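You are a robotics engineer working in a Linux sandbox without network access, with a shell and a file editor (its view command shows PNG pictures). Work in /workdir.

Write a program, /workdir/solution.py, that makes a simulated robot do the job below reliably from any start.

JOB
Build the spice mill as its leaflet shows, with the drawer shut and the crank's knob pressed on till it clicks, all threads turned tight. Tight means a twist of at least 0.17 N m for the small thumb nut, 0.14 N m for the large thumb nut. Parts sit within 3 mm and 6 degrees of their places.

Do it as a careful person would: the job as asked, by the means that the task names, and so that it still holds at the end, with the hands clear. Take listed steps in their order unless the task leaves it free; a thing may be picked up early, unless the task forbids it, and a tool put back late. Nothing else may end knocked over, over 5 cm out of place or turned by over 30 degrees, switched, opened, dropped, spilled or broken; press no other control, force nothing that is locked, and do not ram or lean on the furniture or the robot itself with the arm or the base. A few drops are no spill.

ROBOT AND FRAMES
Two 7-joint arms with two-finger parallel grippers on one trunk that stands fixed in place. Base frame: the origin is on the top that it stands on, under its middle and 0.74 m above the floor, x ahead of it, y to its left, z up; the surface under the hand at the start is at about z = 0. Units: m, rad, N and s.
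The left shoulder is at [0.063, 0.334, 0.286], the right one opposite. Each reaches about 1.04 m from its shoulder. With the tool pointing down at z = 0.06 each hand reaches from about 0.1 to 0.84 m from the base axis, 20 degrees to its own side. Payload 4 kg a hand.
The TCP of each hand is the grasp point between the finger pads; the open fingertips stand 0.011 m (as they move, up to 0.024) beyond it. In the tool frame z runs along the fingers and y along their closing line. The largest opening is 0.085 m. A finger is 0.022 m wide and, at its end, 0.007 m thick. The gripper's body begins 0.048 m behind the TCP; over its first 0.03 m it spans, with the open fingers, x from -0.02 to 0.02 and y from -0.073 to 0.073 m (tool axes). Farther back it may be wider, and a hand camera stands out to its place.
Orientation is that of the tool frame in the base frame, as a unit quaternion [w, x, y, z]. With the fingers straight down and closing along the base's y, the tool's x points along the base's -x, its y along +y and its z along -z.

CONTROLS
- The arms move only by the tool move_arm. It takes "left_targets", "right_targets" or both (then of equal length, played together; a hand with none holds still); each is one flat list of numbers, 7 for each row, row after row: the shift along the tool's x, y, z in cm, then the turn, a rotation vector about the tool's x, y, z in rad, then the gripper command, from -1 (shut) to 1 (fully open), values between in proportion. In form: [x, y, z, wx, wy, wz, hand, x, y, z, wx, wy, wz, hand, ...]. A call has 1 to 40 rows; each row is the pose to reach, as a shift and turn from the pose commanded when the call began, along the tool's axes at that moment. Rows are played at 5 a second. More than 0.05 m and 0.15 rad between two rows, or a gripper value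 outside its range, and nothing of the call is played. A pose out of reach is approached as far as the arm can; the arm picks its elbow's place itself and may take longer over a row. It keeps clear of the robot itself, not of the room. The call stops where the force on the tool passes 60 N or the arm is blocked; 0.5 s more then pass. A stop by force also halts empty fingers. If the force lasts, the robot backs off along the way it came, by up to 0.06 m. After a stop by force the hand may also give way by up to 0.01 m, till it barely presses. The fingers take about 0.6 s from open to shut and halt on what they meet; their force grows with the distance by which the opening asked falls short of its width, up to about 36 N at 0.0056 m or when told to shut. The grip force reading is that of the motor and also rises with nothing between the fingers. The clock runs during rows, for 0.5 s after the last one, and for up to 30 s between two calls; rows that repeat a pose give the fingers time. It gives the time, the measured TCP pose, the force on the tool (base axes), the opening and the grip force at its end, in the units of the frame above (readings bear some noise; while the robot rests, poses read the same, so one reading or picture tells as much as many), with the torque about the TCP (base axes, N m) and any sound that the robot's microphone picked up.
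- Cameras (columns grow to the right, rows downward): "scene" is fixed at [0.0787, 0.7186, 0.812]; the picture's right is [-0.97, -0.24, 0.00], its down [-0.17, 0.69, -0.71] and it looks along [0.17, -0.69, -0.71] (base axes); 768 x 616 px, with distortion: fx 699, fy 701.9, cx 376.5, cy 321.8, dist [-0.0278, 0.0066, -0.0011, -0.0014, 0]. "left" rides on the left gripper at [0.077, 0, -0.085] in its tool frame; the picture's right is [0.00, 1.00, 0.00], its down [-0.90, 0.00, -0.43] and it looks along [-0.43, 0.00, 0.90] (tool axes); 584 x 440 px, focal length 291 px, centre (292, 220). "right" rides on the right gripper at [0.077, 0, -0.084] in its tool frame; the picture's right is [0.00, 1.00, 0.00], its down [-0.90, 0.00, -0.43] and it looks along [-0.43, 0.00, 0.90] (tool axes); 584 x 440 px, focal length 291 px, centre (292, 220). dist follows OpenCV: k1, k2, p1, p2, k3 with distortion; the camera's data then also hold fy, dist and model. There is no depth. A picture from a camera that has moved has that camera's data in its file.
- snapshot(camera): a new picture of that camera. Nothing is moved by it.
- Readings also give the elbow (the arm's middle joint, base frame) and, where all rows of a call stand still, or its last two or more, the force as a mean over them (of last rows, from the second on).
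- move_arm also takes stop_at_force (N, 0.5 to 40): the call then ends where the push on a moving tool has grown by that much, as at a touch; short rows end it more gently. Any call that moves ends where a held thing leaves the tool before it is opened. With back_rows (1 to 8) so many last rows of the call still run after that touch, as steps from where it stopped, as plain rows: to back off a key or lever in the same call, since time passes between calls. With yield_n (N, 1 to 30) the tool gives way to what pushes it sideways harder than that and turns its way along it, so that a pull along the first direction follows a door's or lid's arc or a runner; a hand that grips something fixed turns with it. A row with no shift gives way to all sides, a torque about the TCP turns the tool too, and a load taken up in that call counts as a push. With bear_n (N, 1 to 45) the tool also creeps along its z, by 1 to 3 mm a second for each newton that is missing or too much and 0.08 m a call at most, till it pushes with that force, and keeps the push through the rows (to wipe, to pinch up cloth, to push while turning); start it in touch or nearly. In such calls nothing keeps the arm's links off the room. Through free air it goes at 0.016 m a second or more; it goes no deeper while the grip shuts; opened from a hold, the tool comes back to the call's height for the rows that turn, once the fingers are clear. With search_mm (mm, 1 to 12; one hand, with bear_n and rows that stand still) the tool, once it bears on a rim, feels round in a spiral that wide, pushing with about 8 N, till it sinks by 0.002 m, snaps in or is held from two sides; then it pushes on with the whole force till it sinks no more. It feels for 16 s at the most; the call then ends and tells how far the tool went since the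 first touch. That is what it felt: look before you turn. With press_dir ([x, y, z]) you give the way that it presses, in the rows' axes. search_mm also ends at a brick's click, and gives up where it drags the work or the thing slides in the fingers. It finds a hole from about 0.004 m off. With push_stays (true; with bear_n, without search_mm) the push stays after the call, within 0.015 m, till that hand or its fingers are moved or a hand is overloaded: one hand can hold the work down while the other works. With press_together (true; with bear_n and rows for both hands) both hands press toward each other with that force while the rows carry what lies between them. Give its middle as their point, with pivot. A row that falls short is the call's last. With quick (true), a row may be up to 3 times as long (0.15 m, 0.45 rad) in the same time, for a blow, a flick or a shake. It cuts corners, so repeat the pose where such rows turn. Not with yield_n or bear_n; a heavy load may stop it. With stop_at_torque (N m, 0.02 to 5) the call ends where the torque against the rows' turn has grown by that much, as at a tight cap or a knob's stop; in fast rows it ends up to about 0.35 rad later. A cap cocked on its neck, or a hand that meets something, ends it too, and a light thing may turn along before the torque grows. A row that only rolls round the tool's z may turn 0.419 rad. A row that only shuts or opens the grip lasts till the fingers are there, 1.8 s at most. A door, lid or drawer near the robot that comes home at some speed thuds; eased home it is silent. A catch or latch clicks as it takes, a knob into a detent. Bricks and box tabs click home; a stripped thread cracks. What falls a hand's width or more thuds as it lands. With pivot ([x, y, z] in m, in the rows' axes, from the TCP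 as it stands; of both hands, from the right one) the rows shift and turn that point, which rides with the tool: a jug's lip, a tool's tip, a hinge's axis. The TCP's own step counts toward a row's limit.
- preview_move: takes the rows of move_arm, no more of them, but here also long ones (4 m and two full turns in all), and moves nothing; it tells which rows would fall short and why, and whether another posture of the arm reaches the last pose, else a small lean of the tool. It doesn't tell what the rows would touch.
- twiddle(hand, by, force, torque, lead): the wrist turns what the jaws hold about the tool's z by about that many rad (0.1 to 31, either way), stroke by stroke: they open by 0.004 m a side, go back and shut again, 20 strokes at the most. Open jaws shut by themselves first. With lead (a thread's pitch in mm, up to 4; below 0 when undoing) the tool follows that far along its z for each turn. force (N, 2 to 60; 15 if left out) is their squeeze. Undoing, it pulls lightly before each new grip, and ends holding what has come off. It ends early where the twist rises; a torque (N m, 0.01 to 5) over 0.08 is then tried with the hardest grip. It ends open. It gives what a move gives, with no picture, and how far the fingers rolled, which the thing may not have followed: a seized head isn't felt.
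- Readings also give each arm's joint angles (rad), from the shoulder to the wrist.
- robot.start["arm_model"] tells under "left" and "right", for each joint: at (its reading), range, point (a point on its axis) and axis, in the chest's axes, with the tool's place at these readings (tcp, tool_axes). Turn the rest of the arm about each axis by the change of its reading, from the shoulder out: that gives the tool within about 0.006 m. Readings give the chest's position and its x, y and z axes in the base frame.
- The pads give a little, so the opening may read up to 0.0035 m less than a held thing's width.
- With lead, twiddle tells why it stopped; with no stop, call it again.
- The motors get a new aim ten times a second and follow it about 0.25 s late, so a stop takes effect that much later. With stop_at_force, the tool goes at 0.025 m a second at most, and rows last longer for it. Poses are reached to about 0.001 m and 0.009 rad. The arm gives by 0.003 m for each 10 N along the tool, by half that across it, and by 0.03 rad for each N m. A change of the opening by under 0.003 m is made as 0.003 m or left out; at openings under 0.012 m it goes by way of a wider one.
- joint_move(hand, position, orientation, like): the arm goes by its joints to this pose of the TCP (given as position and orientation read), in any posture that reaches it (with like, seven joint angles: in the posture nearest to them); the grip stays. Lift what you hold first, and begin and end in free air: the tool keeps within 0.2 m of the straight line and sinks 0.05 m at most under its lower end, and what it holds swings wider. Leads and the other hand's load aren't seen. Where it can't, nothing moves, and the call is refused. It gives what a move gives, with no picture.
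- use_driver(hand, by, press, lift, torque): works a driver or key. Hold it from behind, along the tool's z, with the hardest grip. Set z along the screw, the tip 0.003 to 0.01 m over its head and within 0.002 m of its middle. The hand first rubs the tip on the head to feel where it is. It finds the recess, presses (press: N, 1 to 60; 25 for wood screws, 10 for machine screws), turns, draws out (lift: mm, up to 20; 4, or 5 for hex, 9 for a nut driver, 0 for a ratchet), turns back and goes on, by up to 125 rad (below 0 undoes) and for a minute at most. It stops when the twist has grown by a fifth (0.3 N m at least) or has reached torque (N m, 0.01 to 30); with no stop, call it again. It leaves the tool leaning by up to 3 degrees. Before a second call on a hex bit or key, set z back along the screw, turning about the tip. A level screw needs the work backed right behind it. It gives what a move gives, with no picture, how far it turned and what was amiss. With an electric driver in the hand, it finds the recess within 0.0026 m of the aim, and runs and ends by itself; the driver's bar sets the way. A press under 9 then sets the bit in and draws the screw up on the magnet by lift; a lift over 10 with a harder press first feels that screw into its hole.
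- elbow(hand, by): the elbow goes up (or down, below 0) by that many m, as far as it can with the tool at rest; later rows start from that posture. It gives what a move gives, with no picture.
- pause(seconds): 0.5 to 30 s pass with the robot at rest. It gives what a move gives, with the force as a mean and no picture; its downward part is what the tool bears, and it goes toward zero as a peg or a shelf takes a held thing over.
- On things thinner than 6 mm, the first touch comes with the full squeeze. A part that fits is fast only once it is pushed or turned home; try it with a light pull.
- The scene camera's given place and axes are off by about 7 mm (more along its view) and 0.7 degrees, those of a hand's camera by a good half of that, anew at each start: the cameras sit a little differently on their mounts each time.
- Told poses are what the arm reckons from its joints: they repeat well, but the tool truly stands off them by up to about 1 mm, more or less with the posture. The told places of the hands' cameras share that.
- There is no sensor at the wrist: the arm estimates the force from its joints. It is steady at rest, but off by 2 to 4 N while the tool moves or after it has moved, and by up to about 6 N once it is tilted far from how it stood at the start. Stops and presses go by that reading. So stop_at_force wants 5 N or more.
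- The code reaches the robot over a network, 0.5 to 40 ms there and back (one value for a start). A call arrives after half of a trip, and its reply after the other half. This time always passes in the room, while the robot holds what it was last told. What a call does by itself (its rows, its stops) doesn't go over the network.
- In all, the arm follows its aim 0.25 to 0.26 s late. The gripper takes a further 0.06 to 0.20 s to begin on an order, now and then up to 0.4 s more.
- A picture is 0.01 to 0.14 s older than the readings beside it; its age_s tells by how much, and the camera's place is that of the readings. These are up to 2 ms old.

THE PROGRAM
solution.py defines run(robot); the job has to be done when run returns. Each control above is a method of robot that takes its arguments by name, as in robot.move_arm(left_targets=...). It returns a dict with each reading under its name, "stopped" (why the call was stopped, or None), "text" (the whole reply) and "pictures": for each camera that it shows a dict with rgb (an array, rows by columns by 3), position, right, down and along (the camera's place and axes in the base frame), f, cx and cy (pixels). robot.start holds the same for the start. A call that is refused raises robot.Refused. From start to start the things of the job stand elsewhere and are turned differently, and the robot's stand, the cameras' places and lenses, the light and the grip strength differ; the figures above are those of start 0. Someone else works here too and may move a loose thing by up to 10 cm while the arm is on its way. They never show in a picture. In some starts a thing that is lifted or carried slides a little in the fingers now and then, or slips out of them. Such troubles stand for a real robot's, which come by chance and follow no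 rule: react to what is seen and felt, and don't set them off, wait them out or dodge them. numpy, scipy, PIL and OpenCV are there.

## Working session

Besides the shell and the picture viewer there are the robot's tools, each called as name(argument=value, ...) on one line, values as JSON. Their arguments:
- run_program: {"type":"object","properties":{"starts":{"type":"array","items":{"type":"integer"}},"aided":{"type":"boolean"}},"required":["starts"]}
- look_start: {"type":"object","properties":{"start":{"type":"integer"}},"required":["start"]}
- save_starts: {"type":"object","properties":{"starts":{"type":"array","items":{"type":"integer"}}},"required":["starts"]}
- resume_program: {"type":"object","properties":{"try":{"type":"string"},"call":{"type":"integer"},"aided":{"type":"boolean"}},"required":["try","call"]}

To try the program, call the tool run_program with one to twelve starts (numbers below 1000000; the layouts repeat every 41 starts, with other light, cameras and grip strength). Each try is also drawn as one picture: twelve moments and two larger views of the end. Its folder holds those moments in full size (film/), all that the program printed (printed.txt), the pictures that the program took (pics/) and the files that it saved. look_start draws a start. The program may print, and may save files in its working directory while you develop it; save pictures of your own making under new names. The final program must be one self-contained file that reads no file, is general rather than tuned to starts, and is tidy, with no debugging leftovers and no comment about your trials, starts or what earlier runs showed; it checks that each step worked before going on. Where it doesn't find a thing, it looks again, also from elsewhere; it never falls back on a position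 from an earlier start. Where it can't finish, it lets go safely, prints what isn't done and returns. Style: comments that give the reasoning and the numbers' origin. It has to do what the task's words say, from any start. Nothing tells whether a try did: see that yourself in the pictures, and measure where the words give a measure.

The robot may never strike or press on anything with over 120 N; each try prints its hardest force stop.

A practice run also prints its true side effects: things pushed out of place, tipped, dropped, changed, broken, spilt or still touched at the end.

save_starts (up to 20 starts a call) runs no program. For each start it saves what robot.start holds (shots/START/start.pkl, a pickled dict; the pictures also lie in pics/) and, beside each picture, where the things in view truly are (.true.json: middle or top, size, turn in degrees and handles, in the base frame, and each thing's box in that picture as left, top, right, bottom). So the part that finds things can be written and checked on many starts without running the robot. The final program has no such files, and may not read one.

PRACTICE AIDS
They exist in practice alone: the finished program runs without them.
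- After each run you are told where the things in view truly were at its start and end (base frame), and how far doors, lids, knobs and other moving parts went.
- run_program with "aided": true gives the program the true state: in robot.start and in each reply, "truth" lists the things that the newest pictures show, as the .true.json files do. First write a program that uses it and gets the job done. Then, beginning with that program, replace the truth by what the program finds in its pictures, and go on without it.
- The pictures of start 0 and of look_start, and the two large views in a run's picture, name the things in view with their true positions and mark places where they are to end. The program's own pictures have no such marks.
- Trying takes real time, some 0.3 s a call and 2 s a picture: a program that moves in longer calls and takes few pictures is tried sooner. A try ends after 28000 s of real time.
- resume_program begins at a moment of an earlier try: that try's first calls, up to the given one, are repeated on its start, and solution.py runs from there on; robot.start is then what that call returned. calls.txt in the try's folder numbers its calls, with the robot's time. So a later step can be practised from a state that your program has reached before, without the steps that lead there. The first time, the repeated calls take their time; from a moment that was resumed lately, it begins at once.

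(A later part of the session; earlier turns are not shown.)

```bash
cd /workdir && cat src/20_shapes.py src/40_scene.py
```

```text
# ---------------------------------------------------------------- shapes
# The helpers below take millimetres and give metres. Sizes were measured on the parts with the
# hand camera and the jaws; a part's origin is the middle of its underside, on its axis.

def circle(radius, z, x=0, y=0, n=40):
    a = headings(n)
    return np.c_[x + radius * np.cos(a), y + radius * np.sin(a), np.full(n, z)] * MM


def lathe(*profile, x=0, y=0):
    """Corners of a convex turned body, from (radius, height) pairs."""
    return np.vstack([circle(radius, z, x, y) for radius, z in profile])


def box(xs, ys, zs):
    return np.array(list(itertools.product(xs, ys, zs))) * MM


def bevelled_box(xs, ys, zs, bevel=1.3):
    inset = [(a + bevel, b - bevel) for a, b in (xs, ys, zs)]
    return np.vstack([box(xs, inset[1], inset[2]), box(inset[0], ys, inset[2]),
                      box(inset[0], inset[1], zs)])


def plate(stations, height):
    """Corners of a flat plate, from (x, half width) pairs."""
    return np.vstack([box([x], (-half, half), (0, height)) for x, half in stations])


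def rectangle(xs, ys, z):
    return box(xs, ys, [z])[[0, 1, 3, 2]]


def square(half, z):
    return rectangle((-half, half), (-half, half), z)


class Solid:
    """A convex body with one finish."""

    def __init__(self, points, finish=''):
        self.points, self.finish = points, finish

    @cached_property
    def planes(self):
        return np.unique(ConvexHull(self.points).equations.round(6), axis=0)

    def outside(self, points):
        """How far each point is from the body at least; below zero within it."""
        return (points @ self.planes[:, :3].T + self.planes[:, 3]).max(1)

    def hides(self, eye, points, skin):
        """Which points have this body, grown by `skin`, between them and the eye."""
        normals = self.planes[:, :3]
        outside = normals @ eye + self.planes[:, 3] - skin
        rate = (points - eye) @ normals.T
        crossing = -outside / np.where(np.abs(rate) < 1e-12, 1e-12, rate)
        enters = np.where(rate < 0, crossing, 0).max(1)
        leaves = np.where(rate < 0, 1, crossing).min(1)
        return enters < np.minimum(leaves, 1)


class Shape:
    """Convex bodies, and the rims on them that show as edges although they are no silhouette."""

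    def __init__(self, solids, rims=()):
        self.solids, self.rims = solids, list(rims)
        self.points = np.vstack([solid.points for solid in solids])
        self.middle = (self.points.min(0) + self.points.max(0)) / 2
        self.radius = norm(self.points - self.middle).max()
        self.height = self.points[:, 2].max()

    @cached_property
    def filling(self):
        """Its corners, and points some 6 mm apart all through it."""
        ends = zip(self.points.min(0), self.points.max(0))
        axes = [np.linspace(a, b, int((b - a) / 0.006) + 2) for a, b in ends]
        grid = np.array(list(itertools.product(*axes)))
        inside = [solid.outside(grid) < MM for solid in self.solids]
        return np.vstack([self.points, grid[np.any(inside, axis=0)]])


class Hold:
    """A way to take a standing part, in its frame and in millimetres.

    width: between the jaws. floor: how low the fingertips may go. at: where the jaws' middle is.
    sides: the yaws at which the tool may stand (None: any). spare: the jaws' play on each side.
    cost: how much worse it is than the best. rough: it is only good for putting the part aside.
    """

    def __init__(self, width, floor, at=(0, 0, 0), sides=None, spare=6, cost=0.0, rough=False):
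        self.width, self.floor, self.at, self.sides = width * MM, floor * MM, vec(*at) * MM, sides
        self.opening, self.cost, self.rough = min(width + 2 * spare, 85) * MM, cost + rough, rough
        # The least gap that means the part is held: the pads give by up to 3.5 mm.
        self.least = max(0.4 * width, width - (15 if rough else 3.5)) * MM


class Kind(Shape):
    """A kind of part.

    turns: in how many yaws it is the same (0: in all). reversible: it has no upside.
    tilts: the angles at which it can rest, the one in which it is laid out first.
    slants: the angles to try for when it has toppled and leans on something.
    waist: where along its axis to take it when it lies, and its width there (mm).
    """

    def __init__(self, name, solids, rims, holds, count=1, turns=0, reversible=False,
                 tilts=(0,), slants=(), waist=None):
        super().__init__(solids, rims)
        self.name, self.holds, self.count, self.turns = name, holds, count, turns
        self.reversible, self.tilts, self.slants = reversible, tilts, tuple(slants)
        self.waist = waist and Hold(waist[1], 1.5, (0, 0, waist[0]), rough=bool(turns))

    def resting(self, tilt):
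        """Its pose on a level top, with its middle over the origin."""
        R = rot_y(tilt)
        return Pose(-np.r_[(R @ self.middle)[:2], (self.points @ R[2]).min()], R)

    def propped(self, pose):
        """Poses like `pose`, had it landed with one side or wholly on a flat part or the foot."""
        bottom = pose(self.points)[:, 2].min()
        tipped = [pose.turned(angle * heading(pose.yaw + PI / 2 + side), pose(self.middle))
                  for side in headings(4 if abs(pose.R[2, 2]) > 0.9 else 2) for angle in (0.1, 0.2)]
        return [pose.raised(0.01)] + [p.raised(bottom - p(self.points)[:, 2].min()) for p in tipped]


def tube(name, finish, radius, bore, height, floor, count=1, reversible=True):
    return Kind(name, [Solid(lathe((radius, 0), (radius, height)), finish)],
                [circle(bore, height), circle(bore, 0)], [Hold(2 * radius, floor)], count,
                reversible=reversible, tilts=(0, PI / 2), waist=(0.7 * height, 2 * radius))


def thumb_nut(name, radius, boss, bore, count):
    return Kind(name, [Solid(lathe((radius, 4.2), (radius, 14)), 'brass'),
                       Solid(lathe((boss, 0), (boss, 4.2)), 'brass')],
                [circle(bore, 14), circle(bore, 0)], [Hold(2 * radius, 3.5)], count,
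                tilts=(0, PI / 2), waist=(9, 2 * radius))


LOWER_BURR = tube('lower burr', 'steel', 22.5, 4.4, 14, 1.5, reversible=False)
BUSH = tube('copper bush', 'copper', 9, 4.4, 10, 1.5)
PILLAR = tube('pillar', 'steel', 9, 3.4, 36.5, 17, count=2)
RING = tube('burr ring', 'green', 29, 24, 36, 17)
WASHER = tube('washer', 'red', 11, 3.4, 8, 1.5, count=2)
COLLAR = tube('collar', 'steel', 13, 4.4, 8, 1.5)
SMALL_NUT = thumb_nut('small thumb nut', 11.7, 7.5, 3.3, 2)
LARGE_NUT = thumb_nut('large thumb nut', 16.7, 12.5, 4.3, 1)
# Fallen over, the upper burr rests on its disc and its square, 10 degrees past level.
UPPER_BURR = Kind(
    'upper burr',
    [Solid(lathe((22.5, 0), (22.5, 16)), 'steel'), Solid(lathe((10, 16), (10, 85)), 'steel'),
     Solid(box((-7, 7), (-7, 7), (85, 102)), 'steel')],
    [circle(4.4, 102), square(7, 102)],
    [Hold(14, 86.5, sides=headings(4)), Hold(20, 64, rough=True)],
    turns=4, tilts=(0, np.radians(100)), slants=np.arange(0.6, 1.5, 0.2), waist=(55, 20))
# The hopper can swing about the jaws' closing line, so that line has to run along its bridge. Its
# rim has 16 flats: held across two of them, it can't turn either.
HOPPER = Kind(
    'hopper',
    [Solid(lathe((18, 8.3), (40, 39), (40, 45)), 'brass'),
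     Solid(plate([(-90, 9), (-22, 27), (22, 27), (90, 9)], 8.3), 'black')],
    [circle(37, 45), circle(3.5, 8.3, x=78), circle(3.5, 8.3, x=-78)],
    [Hold(80, 28, sides=np.add.outer(headings(2), vec(7, 9) * PI / 16).ravel()),
     Hold(80, 28, rough=True)], turns=2)
LID = Kind(
    'lid',
    [Solid(lathe((42, 5.5), (42, 10)), 'wood'), Solid(lathe((17, 10), (17, 22)), 'wood'),
     Solid(lathe((35, 0), (35, 5.5)), 'wood')],
    [circle(10.8, 22)], [Hold(34, 11.5)])
CRANK = Kind(
    'crank',
    [Solid(plate([(-12.8, 7), (-5, 13.5), (3, 13.5), (89.7, 7.9), (94, 3.8)], 7.7), 'black'),
     Solid(lathe((13.5, 7.7), (13.5, 15.6)), 'black'),
     Solid(lathe((3.7, 7.7), (3.7, 26.5), (2.7, 27.5), x=85), 'steel')],
    [square(7.5, 15.6)], [Hold(27, 1.5, sides=headings(2)), Hold(27, 9.2, cost=0.8)], turns=1)
# The drawer's x runs from its knob to its back, so that in the mill it has the mill's yaw. It is
# held across its width, or by its front above the knob, which lets the tool lean sideways.
DRAWER = Kind(
    'drawer',
    [Solid(box((-24, 46), (-27.5, 27.5), (0, 34)), 'wood'),
     Solid(box((-30, -24), (-27.7, 27.7), (0, 38.5)), 'wood'),
     Solid(lathe((8, -46), (8, -37))[:, [2, 0, 1]] + 21 * MM * UP, 'brass')],
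    [rectangle((-24, 42.4), (-23.9, 23.9), 34)],
    [Hold(55.4, 18, (-22, 0, 0), headings(2)),
     Hold(6, 30, (-27, 0, 0), headings(2) + PI / 2, spare=4, cost=0.5),
     Hold(3.6, 23, (44.2, 0, 0), headings(2) + PI / 2, spare=5, rough=True)]
    + [Hold(3.6, 23, (5, y, 0), headings(2), spare=5, rough=True) for y in (-25.7, 25.7)],
    turns=1)
DRAWER_KNOB = Shape(DRAWER.solids[2:])     # all that shows of it when it is shut
KNOB = Kind(
    'knob', [Solid(lathe((8.9, 0), (12.8, 12.6), (12.6, 28.6), (8.7, 34)), 'walnut')],
    [circle(3.8, 0)], [Hold(25.6, 14)], tilts=(PI / 2, 0, PI), waist=(20.5, 25.6))

# Large and distinct parts come first: they are found first and can't be taken for small ones.
KINDS = [HOPPER, DRAWER, LID, RING, CRANK, UPPER_BURR, LOWER_BURR, LARGE_NUT, KNOB, WASHER,
         SMALL_NUT, BUSH, PILLAR, COLLAR]

# The mill's frame lies on the table under the centre rod; its drawer opens toward -x.
ROD_TOP, DECK = 202.7 * MM, 66 * MM
MILL = Shape(
    [Solid(bevelled_box((-43.8, 43.8), (-93.8, 93.8), (54.3, 66.3)), 'walnut'),
     Solid(bevelled_box((-49.7, 49.7), (-111.7, 111.7), (0, 12.5)), 'walnut'),
     Solid(box((-40, 40), (-90, 90), (12.5, 54.3)), 'walnut'),
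     Solid(lathe((4, 66.3), (4, 201.5), (3, 202.7)))]
    + [Solid(lathe((3, 66.3), (3, 128.5), (2, 129.6), y=y)) for y in (-78, 78)])
# An A3 card that leans back by 30 degrees behind the mill; its frame is under its lower edge.
LEAFLET = Shape([Solid(np.vstack([box((0, 1), (-210, 210), [3]),
                                  box((149, 150), (-210, 210), [261])]), 'paper')])
# The edge of the kitchen counter's top, which runs along the table's right side.
COUNTER_EDGE = Shape([Solid(box((-200, 250), (-1, 0), (130, 170)))])

# The light side faces of the wide open pads, in the tool frame: a mark for the hand camera.
PAD_SIDES = Shape([Solid(box((10.9, 11), ys, (-25.1, 9))) for ys in ((44.3, 49.4), (-49.4, -44.3))])
PAD_HALF = 11 * MM      # half a pad's width


def fingertip(gap):
    """How far the fingertips reach beyond the TCP: they swing on 57 mm links."""
    return 11 * MM + np.sqrt((57.15 * MM) ** 2 - (gap / 2 - 5 * MM) ** 2) - 43.6 * MM


def loft(near, far):
    """Points on a block with two rectangular ends, each (x range, y range, z), 6 mm apart."""
    a, b = (rectangle(*end)[:, None] for end in (near, far))
    rings = a + (b - a) * np.linspace(0, 1, int(norm(b - a).max() / 0.006) + 2)[:, None]
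    share = np.linspace(0, 1, int(norm(a - np.roll(a, 1, 0)).max() / 0.006) + 2)[:, None]
    sides = rings[:, :, None] + (np.roll(rings, 1, 0) - rings)[:, :, None] * share
    ends = sides[0, [0, -1], :, None] * share + sides[2, [0, -1], ::-1, None] * (1 - share)
    return np.vstack([sides.reshape(-1, 3), ends.reshape(-1, 3)])


class Gripper:
    """The hand at one opening, in the tool frame."""

    def __init__(self, gap):
        y, tip = gap / 2 / MM, fingertip(gap) / MM
        pad, wide = (-11, 11), (-19.5, 19.5)
        finger = [loft((pad, (y, y + 7), tip), (pad, (y, y + 7), tip - 38)),
                  loft((pad, (y + 7, y + 12.5), tip - 8), (pad, (y + 7, y + 12.5), tip - 40))]
        links = [loft((wide, (y + 1, y + 13), tip - 38), (wide, (7, 19), -65)),
                 loft(((-16, 16), (y + 10, y + 32), tip - 44), (wide, (30, 64 + y / 4), -62)),
                 loft((wide, (30, 64 + y / 4), -62), (wide, (30, 64 + y / 4), -85))]
        body = [loft(((-15, 15), (-25, 25), -48), ((-15, 15), (-40, 40), -102)),
                loft(((-56, -31), (-16, 16), -83), ((-56, -31), (-16, 16), -125)),    # cable box
                loft(((80, 95), (-15, 15), -83), ((64, 103), (-15, 15), -102)),       # camera
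                loft(((64, 103), (-15, 15), -102), ((38, 78), (-15, 15), -127)),      # its stalk
                loft(((36, 86), (-46, 46), -144), ((36, 86), (-46, 46), -168))]       # vision bar
        body += [circle(radius, -102, n=32) for radius in (23, 31)]
        body += [circle(39, -h, n=32) for h in range(102, 260, 8)]
        body += [circle(55, -h, n=32) for h in range(260, 360, 12)]                   # wrist
        finger, links = ([p * (1, side, 1) for p in pieces for side in (1, -1)]
                         for pieces in (finger, links))
        self.pieces = finger + links
        self.fingers, self.body = np.vstack(finger), np.vstack(links + body)
        self.points = np.vstack([self.fingers, self.body])


@lru_cache(maxsize=None)
def gripper_at(millimetres):
    return Gripper(millimetres * MM)


def gripper(gap):
    return gripper_at(round(gap / MM))


# ---------------------------------------------------------------- the scene

SEEN = 0.4      # a `match` from here on means that the thing is there; wrong ones stay near 0.3
DOUBT = 0.15    # what a match has to be better by where there is a reason to doubt it
FELT = 0.25     # enough where the hand has felt the thing go on; an empty seat stays under 0.2
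LAID_OUT = 0.43     # how far to the mill's left its parts lie; beyond is a kit with the same nuts
STRAYED = 0.55      # and how far one may have got by being moved


class Trouble(Exception):
    """Something that keeps the job from going on."""


class Part(Thing):
    """A part of the mill. It is LOOSE on some top, LOST from sight, HELD or MOUNTED."""

    LOOSE, LOST, HELD, MOUNTED = range(4)

    def __init__(self, kind, pose, state=LOOSE):
        super().__init__(kind, pose)
        self.kind, self.state = kind, state
        self.fell = False       # it may then lie on its side, on its head, or on the mill
        self.over = None        # the seat over which it last left the hand: it may be on that
        self.failed = []        # the tool's poses at grasps that went wrong
        self.refuted = []       # places where a closer look didn't bear it out
        self.missed = False     # it was looked for everywhere, in vain

    @property
    def propped(self):
        """Whether it lies or leans on something. How it lies is then known only roughly."""
        slant = np.arctan2(norm(self.pose.R[2, :2]), self.pose.R[2, 2])
        tipped = min(abs(slant - tilt) for tilt in self.kind.tilts) > 0.04
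        return tipped or 5 * MM < self.pose(self.kind.points)[:, 2].min() < 0.02

    def doubt(self, pose):
        return DOUBT * sum(norm(pose(self.kind.middle) - place) < 0.02 for place in self.refuted)

    def sighted(self, quality, pose, least=SEEN):
        """Take it to be at `pose` if the match there is good enough; says whether it is."""
        if quality > least:
            self.pose, self.state = pose, Part.LOOSE
        return quality > least


class Scene:
    """What is known about the table: the mill, the room round it and the parts."""

    def __init__(self):
        self.camera = Camera()
        self.mill = self.leaflet = self.counter = None
        self.parts = [Part(kind, None, Part.LOST) for kind in KINDS for _ in range(kind.count)]
        self.crank = next(part for part in self.parts if part.kind is CRANK)
        self.strays = []        # corners of things on the table that aren't the mill's

    def things(self, *but):
        present = [p for p in self.parts if p.state in (Part.LOOSE, Part.MOUNTED)]
        return [t for t in [self.mill, self.leaflet] + present if t and t not in but]

    def loose(self, *but):
        return [p for p in self.parts if p.state == Part.LOOSE and p not in but]

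    def masks(self, views, *but):
        """In each picture, where no known thing is."""
        bodies = [body for thing in self.things(*but) for body in thing.bodies]
        return [view.without(bodies, 1) for view in views]

    def zone(self, left):
        """The table (x range, y range), up to `left` beyond the mill on that side."""
        return (0, self.wall), (self.counter + 0.015, self.mill.pose.p[1] + left)

    def round(self, part, reach):
        """The table (x range, y range) within this reach of where the part was last."""
        return [np.clip((at - reach, at + reach), *ends)
                for at, ends in zip(part.middle, self.zone(STRAYED))]

    @property
    def wall(self):
        """The leaflet's top nearly touches the wall."""
        return self.leaflet.bodies[0][:, 0].max()

    @property
    def crank_swing(self):
        """How far the mounted crank is turned from pointing to the right, along the mill."""
        return wrap(self.crank.pose.yaw - self.mill.pose.yaw + PI / 2)

    def find_mill(self, view):
        """Look for the mill in one picture, before the camera is calibrated."""
        ahead = view.project(level_shifts(0.2, 0.01) + (0.3, -0.15, 0))
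        ahead = ahead[look_up(view.open, ahead) > 0]
        if len(ahead) < 200:
            return False
        self.camera.table = np.median(look_up(tint(view.smooth), ahead), axis=0)
        in_reach = (0.15, 0.6), (-0.8, 0.4)
        places = spots('walnut', DECK, 0.05, in_reach, [view], [view.open], most=3)
        starts = [[Pose(place, rot_z(yaw)) for yaw in spread(0.24, 0.04)] for place in places]
        fits = best_fits(MILL, starts, level_shifts(0.045, 0.003), [view], [view.open], [])
        if fits and fits[0][0] > SEEN:
            self.mill = Thing(MILL, fits[0][1])
        return self.mill is not None

    def calibrate(self, views):
        """Find how the camera truly sits, and the mill's exact place, from pictures all round.

        The mount is off by some 5 mm and half a degree. The pads, being near, give away its
        shift; with that known, the mill seen from opposite sides gives its tilt.
        """
        shifts = np.array(list(itertools.product(spread(8, 1), spread(8, 1), spread(16, 1)))) * MM
        scores = sum(scan(PAD_SIDES, view.tool, shifts @ view.told.R.T, [view],
                          [np.ones_like(view.open)]) for view in views[-4:])
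        self.camera.fix[:3] -= shifts[scores.argmax()]
        for view in views:
            view.refresh()
        starts = [[self.mill.pose.turned(yaw * UP) for yaw in spread(0.03, 0.01)]]
        fits = best_fits(MILL, starts, level_shifts(0.02, 0.001), views,
                         [view.open for view in views], [])
        if not fits:
            return False

        def eye(view, x):
            return view.told * Pose().nudged(self.camera.fix + x[:6])

        def mill(x):
            return fits[0][1].nudged([x[6], x[7], 0, 0, 0, x[8]])

        def pad_sight(view):
            return view, PAD_SIDES, [], np.r_[0:6, 9:12], lambda x: (
                eye(view, x), view.tool * Pose(x[9:12]))

        def mill_sight(view, k):    # with a small shift of its own, for the arm's reckoning
            return view, MILL, [], np.r_[0:9, k:k + 3], lambda x: (
                eye(view, x).shifted(x[k:k + 3]), mill(x))

        sights = [pad_sight(view) for view in views[-4:]]
        sights += [mill_sight(view, 12 + 3 * i) for i, view in enumerate(views)]
        doubt = np.r_[[2 * MM] * 3, [0.007] * 3, 3 * MM, 3 * MM, 0.02, [0.1 * MM] * 3,
                      [0.3 * MM] * 3 * len(views)]
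        x = adjust(sights, doubt, (6, 5, 4, 4, 3, 3, 2, 2, 1.5, 1.5))
        self.mill.pose, self.camera.fix, self.camera.slack = mill(x), self.camera.fix + x[:6], 2
        for view in views:
            view.refresh()
        return match(MILL, self.mill.pose, views, [])[0] > SEEN

    def find_room(self, views):
        """Find the leaflet behind the mill and the counter to its right."""
        mill, masks = self.mill.pose, self.masks(views)
        starts = [[mill * Pose((0.18, y, 0), rot_z(yaw)) for yaw in spread(0.24, 0.015)]
                  for y in spread(0.14, 0.14)]
        leaflets = best_fits(LEAFLET, starts, level_shifts(0.072, 0.004), views, masks, [self.mill])
        starts = [[mill * Pose((0, -0.42, 0), rot_z(yaw)) for yaw in spread(0.24, 0.015)]]
        across = spread(0.2, 0.002)[:, None] * mill.R[:, 1]
        counters = best_fits(COUNTER_EDGE, starts, across, views, masks, [self.mill])
        if not (leaflets and counters and min(leaflets[0][0], counters[0][0]) > 0.25):
            return False
        self.leaflet = Thing(LEAFLET, leaflets[0][1])
        self.counter = counters[0][1](COUNTER_EDGE.points)[:, 1].max()
        return True

    def search(self, part, views, zone, floor=0.0):
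        """The best place for a part in these pictures, on a top at `floor`: (quality, pose)."""
        kind, fits = part.kind, []
        others = self.things(part)
        masks = self.masks(views, part, *([self.mill] if floor else []))

        def allowed(pose):      # a sliver of outline may be just the edge of what hides the rest
            shares = (view.outline(kind, pose, others).share for view in views)
            return self.could_be(part, pose) and any(share > 0.5 for share in shares)

        def cuts_in(pose):      # then it must rather lie on that thing
            return any(overlap(Thing(kind, pose), other, 0.9) for other in others)

        for tilt in kind.tilts + kind.slants * (not floor) if part.fell else kind.tilts[:1]:
            if tilt in kind.slants and any(quality > SEEN + DOUBT for quality, _ in fits):
                break
            rest = kind.resting(tilt).raised(floor)
            main = rest(kind.solids[0].points)
            size = min(np.ptp(main[:, 0]), np.ptp(main[:, 1])) / 2
            # Yaws are tried so closely that the outline's ends move by 6 mm from one to the next.
            turns = kind.turns if abs(np.sin(tilt)) < 0.5 else 1
            steps = int(np.ceil(2 * PI * norm(rest(kind.points)[:, :2]).max() / 0.006))
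            yaws = headings(steps // turns) / turns if turns else [0]
            offset = main.mean(0) * (1, 1, 0)
            places = spots(kind.solids[0].finish, np.percentile(main[:, 2], 70), size, zone, views,
                           masks, most=50 if len(yaws) > 10 else 120)
            starts = [[Pose(place - rot_z(yaw) @ offset, rot_z(yaw)) * rest for yaw in yaws]
                      for place in places]
            fits += best_fits(kind, starts, level_shifts(SPOT, 0.0025), views, masks, others,
                              most=8, allowed=allowed)
        likeliest = sorted(fits, key=worth)[-2:] if part.fell else []
        starts = [[propped] for _, pose in likeliest for propped in kind.propped(pose)]
        fits = [(quality - DOUBT * cuts_in(pose), pose) for quality, pose in fits]
        fits += [(quality - DOUBT / 2, pose) for quality, pose in best_fits(
            kind, starts, level_shifts(0.012, 0.002), views, masks, others, allowed=allowed)]
        fits = [(quality - part.doubt(pose), pose) for quality, pose in fits]
        return max(fits, key=worth, default=(0, None))

    def could_be(self, part, pose):
        """Whether this place is mostly free of other things, those of the other kit included."""
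        there = Thing(part.kind, pose)
        kit = [stray for stray in self.strays if stray[:, 1].max() > self.zone(LAID_OUT)[1][1]]
        behind = self.leaflet.pose.inverse()(there.middle)
        return not (behind[0] > 0.3 * behind[2] - 6 * MM and abs(behind[1]) < 0.21
                    or any(overlap(there, other, 0.5) for other in self.things(part))
                    or any(norm((there.middle - stray)[:, :2]).min() < 5 * MM for stray in kit))

    def refit(self, part, views):
        """The part's exact pose, if it is within a few millimetres of its last: (quality, pose)."""
        yaws = spread(0.12, min(0.12, 2 * MM / part.kind.radius))
        starts = [[part.pose.turned(yaw * UP, part.middle) for yaw in sorted(yaws, key=abs)]]
        fits = best_fits(part.kind, starts, level_shifts(8 * MM, MM), views,
                         [view.open for view in views], self.things(part), reaches=(4, 3, 2, 1.5))
        return fits[0] if fits else (0, None)

    def along_seat(self, part, seat, views, shape=None):
        """The best place for a part on the way to its seat, on the rod or stud: (quality, pose)."""
        kind, way, home = shape or part.kind, seat.way(self), seat.pose(self)
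        shifts = -way * np.arange(-2 * MM, seat.catches.max() + 2 * MM, MM)[:, None]
        others = self.things(part)
        masks = [view.open for view in views]
        poses = [home.turned(yaw * UP) for yaw in spread(0.1 * (kind is CRANK), 0.025)]
        scores = np.array([scan(kind, pose, shifts, views, masks) for pose in poses])
        free = freedoms([3 * MM * way] + [0.5 * MM * axis for axis in np.eye(3)], [0.04 * UP])
        fits = []
        for j in {scores.max(0).argmax(), 2}:      # the likeliest place, and the seat itself
            start = poses[scores[:, j].argmax()].shifted(shifts[j])
            pose = fit(kind, start, views, others, free, (3, 2, 1.5))
            quality, shown = match(kind, pose, views, others)
            fits.append((quality * min(1, shown / 0.3) - seat.decoy, pose))
        return max(fits, key=worth)

    def locate(self, part, views, zone):
        """The best place for a part on the table, on the mill or on a seat: (quality, pose)."""
        found = [self.search(part, views, zone)]
        if part.fell:
            plates = {HOPPER: 1, LID: 0}        # the bodies of these on which a part can land
            floors = [DECK] + [p.bodies[plates[p.kind]][:, 2].max() for p in self.parts
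                               if p.state == Part.MOUNTED and p.kind in plates]
            x, y, _ = self.mill.pose.p
            deck = (x - 0.045, x + 0.045), (y - 0.095, y + 0.095)
            for floor in floors:    # the mill's many edges make for chance matches
                quality, pose = self.search(part, views, deck, floor)
                found.append((quality - DOUBT, pose))
        if part.over:
            quality, pose = self.along_seat(part, part.over, views)
            found.append((quality + DOUBT * (quality > SEEN), pose))
        return max(found, key=worth)

    def review(self, view, *but):
        """Strike off loose parts whose place is in plain sight and empty: they have been moved."""
        for part in self.loose(*but):
            if view.faces(part.middle, 0) and norm(part.middle - view.eye.p) < 0.5:
                outline = view.outline(part.kind, part.pose, self.things(part))
                bare = look_up(view.colours['table'], outline.pixels)
                if outline.share > 0.9 and bare.mean() > 0.8:
                    part.state = Part.LOST

    def follow_knocked(self, fallen, views):
        """Find again the parts near a fallen one that these pictures don't show at their places."""
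        for part in self.loose() if fallen.fell else ():
            quality, shown = match(part.kind, part.pose, views, self.things(part))
            if norm((part.middle - fallen.middle)[:2]) < 0.25 and shown > 0.8 and quality < SEEN:
                part.state = Part.LOST
                part.sighted(*self.search(part, views, self.round(part, 0.06)))

    def find_strays(self, views):
        """Mark where no picture shows bare table although no known thing is there."""
        cells, margin = lattice(self.zone(0.6), 4 * MM, 0), 10
        shown, bare = np.zeros((2, *cells.shape[:2]), bool)
        for view, mask in zip(views, self.masks(views)):
            pixels = view.project(cells)
            here = look_up(cv2.erode(mask, disc(margin)), pixels) > 0
            shown, bare = shown | here, bare | (look_up(view.colours['table'], pixels) > 0.5)
        covered = cv2.morphologyEx((shown & ~bare).astype('u1'), cv2.MORPH_OPEN, disc(2))
        count, labels = cv2.connectedComponents(covered)
        self.strays = [cells[labels == i] + 35 * MM * UP for i in range(1, count)]


def overlap(a, b, size):
    """Whether either of two things, its bodies shrunk to this size, is 1.5 mm deep in the other."""
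    for one, other in ((a, b), (b, a)):
        probes = np.vstack([body.mean(0) + share * (body - body.mean(0))
                            for body in one.bodies for share in (0, size / 2, size)])
        probes = other.pose.inverse()(probes)
        if any(solid.outside(probes).min() < -1.5 * MM for solid in other.shape.solids):
            return True
    return False
```

```bash
cd /workdir && sed -n 453,520p runs/035_start77/log.txt | cut -c1-200; ls runs/035_start77 | grep '^p' | tail -3
```

```text
MOVE crank seat cost 0.57 hold 27.0 from [539.5, -795.2, 25.4] yaw 3.081 lean 0.000 to [395.3, -506.9, 191.4] yaw -1.574 lean 0.000
  334 t1100.8 joint_move {'hand': 'right', 'like': [-0.8, 0.63, 0.0, 1.03, -0.0, 1.49, 0.74]} [449.9, -732.1, 290.4] yaw 3.084 lean 0.002 F[-0.2, 0.2, 0.4] g45.5 q[-0.8, 0.6, -0.0, 1.0, 0.0, 1.5, 0.7]
  335 t1103.3 move_arm  [539.2, -794.4, 84.1] yaw 3.080 lean -0.002 n10 err [-0.3, 0.8, -1.3] 0.008 F[0.3, -2.8, 1.6] g38.7 q[-0.8, 1.1, 0.0, 0.8, -0.0, 1.3, 0.7]  
  336 PIC
refit crank q 0.66 moved [-0.2, -0.7, 0.0] 0.007 
  337 t1104.3 move_arm  [539.3, -795.9, 85.9] yaw 3.070 lean 0.004 n2 err [-0.0, 0.0, 0.5] 0.010 F[-0.2, -2.1, 1.0] g38.7 q[-0.8, 1.1, 0.0, 0.8, -0.0, 1.3, 0.7]  
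  338 t1107.9 move_arm {'stop_at_force': 10} [539.8, -795.8, 25.6] yaw 3.070 lean 0.002 n15 err [0.5, 0.1, 0.2] 0.008 F[0.2, -2.4, 4.1] g38.7 q[-0.8, 1.1, 0.0, 0.9, -0.0, 1.1, 0.7]  
  339 t1109.0 move_arm  [539.7, -795.7, 25.6] yaw 3.070 lean 0.002 n1 err [0.4, 0.2, 0.2] 0.008 F[-0.1, -2.1, 4.5] g28.0 q[-0.8, 1.1, 0.0, 0.9, -0.0, 1.1, 0.7]  
  340 t1109.9 move_arm  [539.3, -796.0, 46.2] yaw 3.070 lean 0.004 n2 err [-0.0, -0.1, 0.8] 0.009 F[-1.4, -2.0, -1.4] g28.0 q[-0.8, 1.1, 0.0, 0.9, -0.0, 1.2, 0.7]  
  341 t1111.6 move_arm  [506.3, -771.9, 224.4] yaw 3.088 lean -0.002 n23 err [111.0, -265.0, -65.6] 1.622 F[0.5, -1.6, 2.1] g0.0 q[-0.8, 0.8, -0.0, 0.8, 0.0, 1.5, 0.7] thud stopped in row 6 (right han
MISHAP Slip: stopped in row 6 (right hand): the held thing left the tool; the commanded pose is now the measured one
  342 t1112.7 move_arm  [506.8, -772.2, 224.6] yaw 3.088 lean -0.002 n1 err [0.5, -0.3, 0.2] 0.002 F[-0.8, -1.0, 1.8] g38.7 q[-0.8, 0.8, -0.0, 0.8, 0.0, 1.5, 0.7]  
  343 t1114.5 move_arm  [449.3, -731.5, 290.1] yaw 3.088 lean 0.002 n6 err [-0.7, 0.4, 0.1] 0.003 F[0.0, -1.5, 0.8] g38.7 q[-0.8, 0.6, -0.0, 1.0, 0.0, 1.5, 0.7]  
HUNT crank [505.8, -772.0, 198.8] yaw 3.092 up [0.004, -0.002, 1.0]
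  344 t1115.8 move_arm  [449.4, -731.5, 289.8] yaw 3.088 lean -0.000 n1 err [-0.6, 0.4, -0.2] 0.002 F[0.0, -1.5, 0.9] g85.3 q[-0.8, 0.6, -0.0, 1.0, 0.0, 1.5, 0.7]  
  345 t1117.3 joint_move {'hand': 'right', 'like': [-0.78, 0.77, 0.0, 0.73, -0.0, 1.64, 0.73]} [489.9, -758.0, 299.5] yaw 3.088 lean -0.000 F[-2.4, 0.4, 0.0] g85.3 q[-0.8, 0.8, 0.0, 0.7, -0.0, 1.6, 0.
  346 PIC
  347 t1118.1 move_arm  [489.7, -758.0, 299.8] yaw 3.088 lean -0.000 n1 err [-0.2, 0.0, 0.3] 0.002 F[-2.4, 0.4, 0.0] g85.3 q[-0.8, 0.8, 0.0, 0.7, -0.0, 1.6, 0.7]  
  348 t1123.2 joint_move {'hand': 'right', 'like': [-0.82, 0.71, 0.0, 0.85, -0.0, 1.58, -0.81]} [461.7, -758.0, 300.3] yaw 1.518 lean 0.003 F[-0.6, 0.1, 0.8] g85.3 q[-0.8, 0.7, 0.0, 0.8, -0.0, 1.6, -0
  349 PIC
search crank floor 0.000 q 0.41 [570.3, -748.9, 0.0] yaw -2.194 up [0.0, 0.0, 1.0] (4.1s)
search crank floor 0.066 q 0.00 None 
search crank floor 0.111 q 0.00 None 
search crank floor 0.152 q 0.00 None 
  350 t1128.6 move_arm  [461.7, -758.0, 300.3] yaw 1.518 lean 0.003 n1 err [0.0, 0.0, 0.0] 0.000 F[-0.6, 0.3, 0.7] g85.3 q[-0.8, 0.7, 0.0, 0.8, -0.0, 1.6, -0.8]  
  351 t1133.5 joint_move {'hand': 'right', 'like': [-0.92, 0.57, 0.0, 1.11, -0.0, 1.47, -2.28]} [385.7, -758.0, 300.0] yaw -0.054 lean -0.002 F[1.2, 0.1, 0.3] g85.3 q[-0.9, 0.6, 0.1, 1.1, -0.0, 1.5, -
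  352 PIC
search crank floor 0.000 q 0.44 [569.5, -750.1, 0.0] yaw -2.192 up [0.0, 0.0, 1.0] (6.7s)
search crank floor 0.066 q 0.15 [464.0, -539.4, 66.0] yaw -1.775 up [0.0, 0.0, 1.0] 
search crank floor 0.111 q 0.12 [461.3, -552.3, 110.8] yaw -1.677 up [0.0, 0.0, 1.0] 
search crank floor 0.152 q 0.07 [397.4, -587.5, 152.0] yaw 1.208 up [0.0, 0.0, 1.0] 
  353 t1145.2 move_arm  [385.7, -758.1, 299.9] yaw -0.052 lean -0.002 n1 err [0.0, -0.1, -0.1] 0.002 F[1.3, 0.3, 0.2] g85.3 q[-0.9, 0.6, 0.1, 1.1, -0.0, 1.5, -2.2]  
  354 t1148.6 joint_move {'hand': 'right', 'like': [0.17, 0.29, 0.0, 1.53, -0.0, 1.32, -2.86]} [480.0, -257.0, 300.2] yaw 0.446 lean 0.003 F[1.0, -1.1, 0.7] g85.3 q[0.2, 0.3, 0.0, 1.5, 0.0, 1.3, -2.9]
  355 PIC
  356 t1149.4 move_arm  [480.1, -257.0, 300.2] yaw 0.446 lean 0.002 n1 err [0.1, 0.0, 0.0] 0.002 F[1.1, -1.1, 0.6] g85.3 q[0.2, 0.3, 0.0, 1.5, 0.0, 1.3, -2.9]  
  357 t1151.7 joint_move {'hand': 'right', 'like': [-0.39, 0.38, 0.0, 1.4, -0.0, 1.36, -2.45]} [490.3, -507.2, 299.9] yaw 0.303 lean -0.001 F[0.4, -0.8, -0.1] g85.3 q[-0.4, 0.4, -0.0, 1.4, 0.0, 1.4, -
  358 PIC
  359 t1152.4 move_arm  [490.2, -507.1, 300.0] yaw 0.303 lean 0.002 n1 err [-0.1, 0.1, 0.1] 0.003 F[0.3, -1.0, -0.2] g85.3 q[-0.4, 0.4, -0.0, 1.4, 0.0, 1.4, -2.5]  
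  360 t1154.5 joint_move {'hand': 'right', 'like': [-0.77, 0.66, 0.0, 0.95, -0.0, 1.54, -2.07]} [470.3, -727.3, 300.0] yaw 0.295 lean -0.000 F[0.3, 1.8, 0.9] g85.3 q[-0.8, 0.7, 0.0, 0.9, -0.0, 1.5, -2
  361 PIC
  362 t1155.2 move_arm  [470.4, -726.9, 300.2] yaw 0.297 lean -0.000 n1 err [0.1, 0.4, 0.2] 0.002 F[0.2, 1.7, 0.8] g85.3 q[-0.8, 0.7, 0.0, 0.9, -0.0, 1.5, -2.1]  
  363 t1166.1 joint_move {'hand': 'right', 'like': [-1.15, 0.39, 0.0, 1.39, -0.0, 1.36, 1.45]} [250.0, -756.9, 300.5] yaw -2.843 lean -0.002 F[-0.8, -1.5, 1.2] g85.3 q[-1.2, 0.4, -0.0, 1.4, 0.0, 1.4, 
  364 PIC
  365 t1166.9 move_arm  [250.1, -756.9, 300.2] yaw -2.843 lean -0.002 n1 err [0.1, 0.0, -0.3] 0.002 F[-0.9, -1.5, 1.2] g85.3 q[-1.2, 0.4, -0.0, 1.4, 0.0, 1.4, 1.4]  
  366 t1169.1 joint_move {'hand': 'right', 'like': [-0.75, -0.09, 0.0, 1.97, -0.0, 1.26, 1.05]} [250.2, -506.1, 300.0] yaw -2.843 lean -0.002 F[-0.8, -1.0, 1.5] g85.3 q[-0.8, -0.1, -0.1, 2.0, -0.0, 1.
  367 PIC
  368 t1169.9 move_arm  [250.1, -506.5, 299.8] yaw -2.843 lean -0.002 n1 err [-0.1, -0.4, -0.2] 0.002 F[-0.9, -1.0, 1.3] g85.3 q[-0.8, -0.1, -0.1, 2.0, -0.0, 1.3, 1.1]  
  369 t1174.1 joint_move {'hand': 'right', 'like': [0.48, -0.24, 0.0, 2.08, -0.0, 1.3, -0.18]} [240.0, -236.5, 300.0] yaw -2.843 lean -0.002 F[1.4, -2.6, 0.8] g85.3 q[0.5, -0.2, -0.0, 2.1, -0.0, 1.3, 
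  370 PIC
search crank floor 0.000 q 0.44 [567.3, -752.6, 0.0] yaw -2.190 up [0.0, 0.0, 1.0] (21.9s)
search crank floor 0.066 q 0.16 [453.6, -526.1, 66.0] yaw -1.651 up [0.0, 0.0, 1.0] (3.3s)
search crank floor 0.111 q 0.10 [449.1, -376.7, 110.8] yaw -1.640 up [0.0, 0.0, 1.0] (6.5s)
search crank floor 0.152 q 0.13 [399.9, -414.2, 152.0] yaw 0.325 up [0.0, 0.0, 1.0] (6.6s)
search crank floor 0.000 q 0.44 [569.5, -750.1, 0.0] yaw -2.192 up [0.0, 0.0, 1.0] (6.5s)
search crank floor 0.066 q 0.15 [464.0, -539.4, 66.0] yaw -1.775 up [0.0, 0.0, 1.0] 
search crank floor 0.111 q 0.12 [461.3, -552.3, 110.8] yaw -1.677 up [0.0, 0.0, 1.0] 
search crank floor 0.152 q 0.07 [397.4, -587.5, 152.0] yaw 1.208 up [0.0, 0.0, 1.0] 
MOVE crank seat cost 0.47 hold 27.0 from [569.5, -750.1, 25.4] yaw 0.949 lean 0.000 to [395.3, -506.9, 191.4] yaw 1.568 lean 0.000
  371 t1208.5 joint_move {'hand': 'right', 'like': [-0.8, 0.63, 0.0, 1.03, -0.0, 1.49, -1.39]} [449.8, -731.9, 290.3] yaw 0.947 lean -0.004 F[-1.5, 0.9, 1.6] g85.3 q[-0.8, 0.6, 0.0, 1.0, -0.0, 1.5, -1
  372 t1211.3 move_arm  [569.0, -749.8, 84.3] yaw 0.947 lean 0.003 n11 err [-0.5, 0.3, -1.1] 0.005 F[0.3, -1.5, 1.3] g39.5 q[-0.7, 1.0, 0.0, 0.9, -0.0, 1.2, -1.5]  
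  373 PIC
refit crank q 0.32 moved [-5.5, 1.2, 0.0] 0.0 
  374 t1213.9 move_arm  [449.3, -732.0, 290.5] yaw 0.947 lean 0.004 n10 err [-0.7, -0.1, 0.5] 0.004 F[-0.2, -1.6, 0.7] g39.5 q[-0.8, 0.6, 0.0, 1.0, -0.0, 1.5, -1.4]  
HUNT crank [569.5, -750.1, 0.0] yaw -2.192 up [0.0, 0.0, 1.0]
  375 t1215.0 move_arm  [450.0, -732.2, 290.2] yaw 0.947 lean 0.004 n1 err [0.0, -0.3, 0.2] 0.008 F[-0.9, -1.8, 1.6] g85.3 q[-0.8, 0.6, 0.0, 1.0, -0.0, 1.5, -1.4]  
  376 t1216.5 joint_move {'hand': 'right', 'like': [-0.78, 0.77, 0.0, 0.73, -0.0, 1.64, -1.41]} [490.1, -757.5, 299.2] yaw 0.949 lean 0.005 F[-1.4, -0.1, 1.7] g85.3 q[-0.8, 0.8, -0.0, 0.7, 0.0, 1.6, -
  377 PIC
  378 t1217.3 move_arm  [489.9, -757.6, 299.7] yaw 0.949 lean 0.004 n1 err [-0.2, -0.1, 0.5] 0.002 F[-1.6, 0.0, 1.2] g85.3 q[-0.8, 0.8, -0.0, 0.7, 0.0, 1.6, -1.4]  
p716.pkl
pics
printed.txt
```

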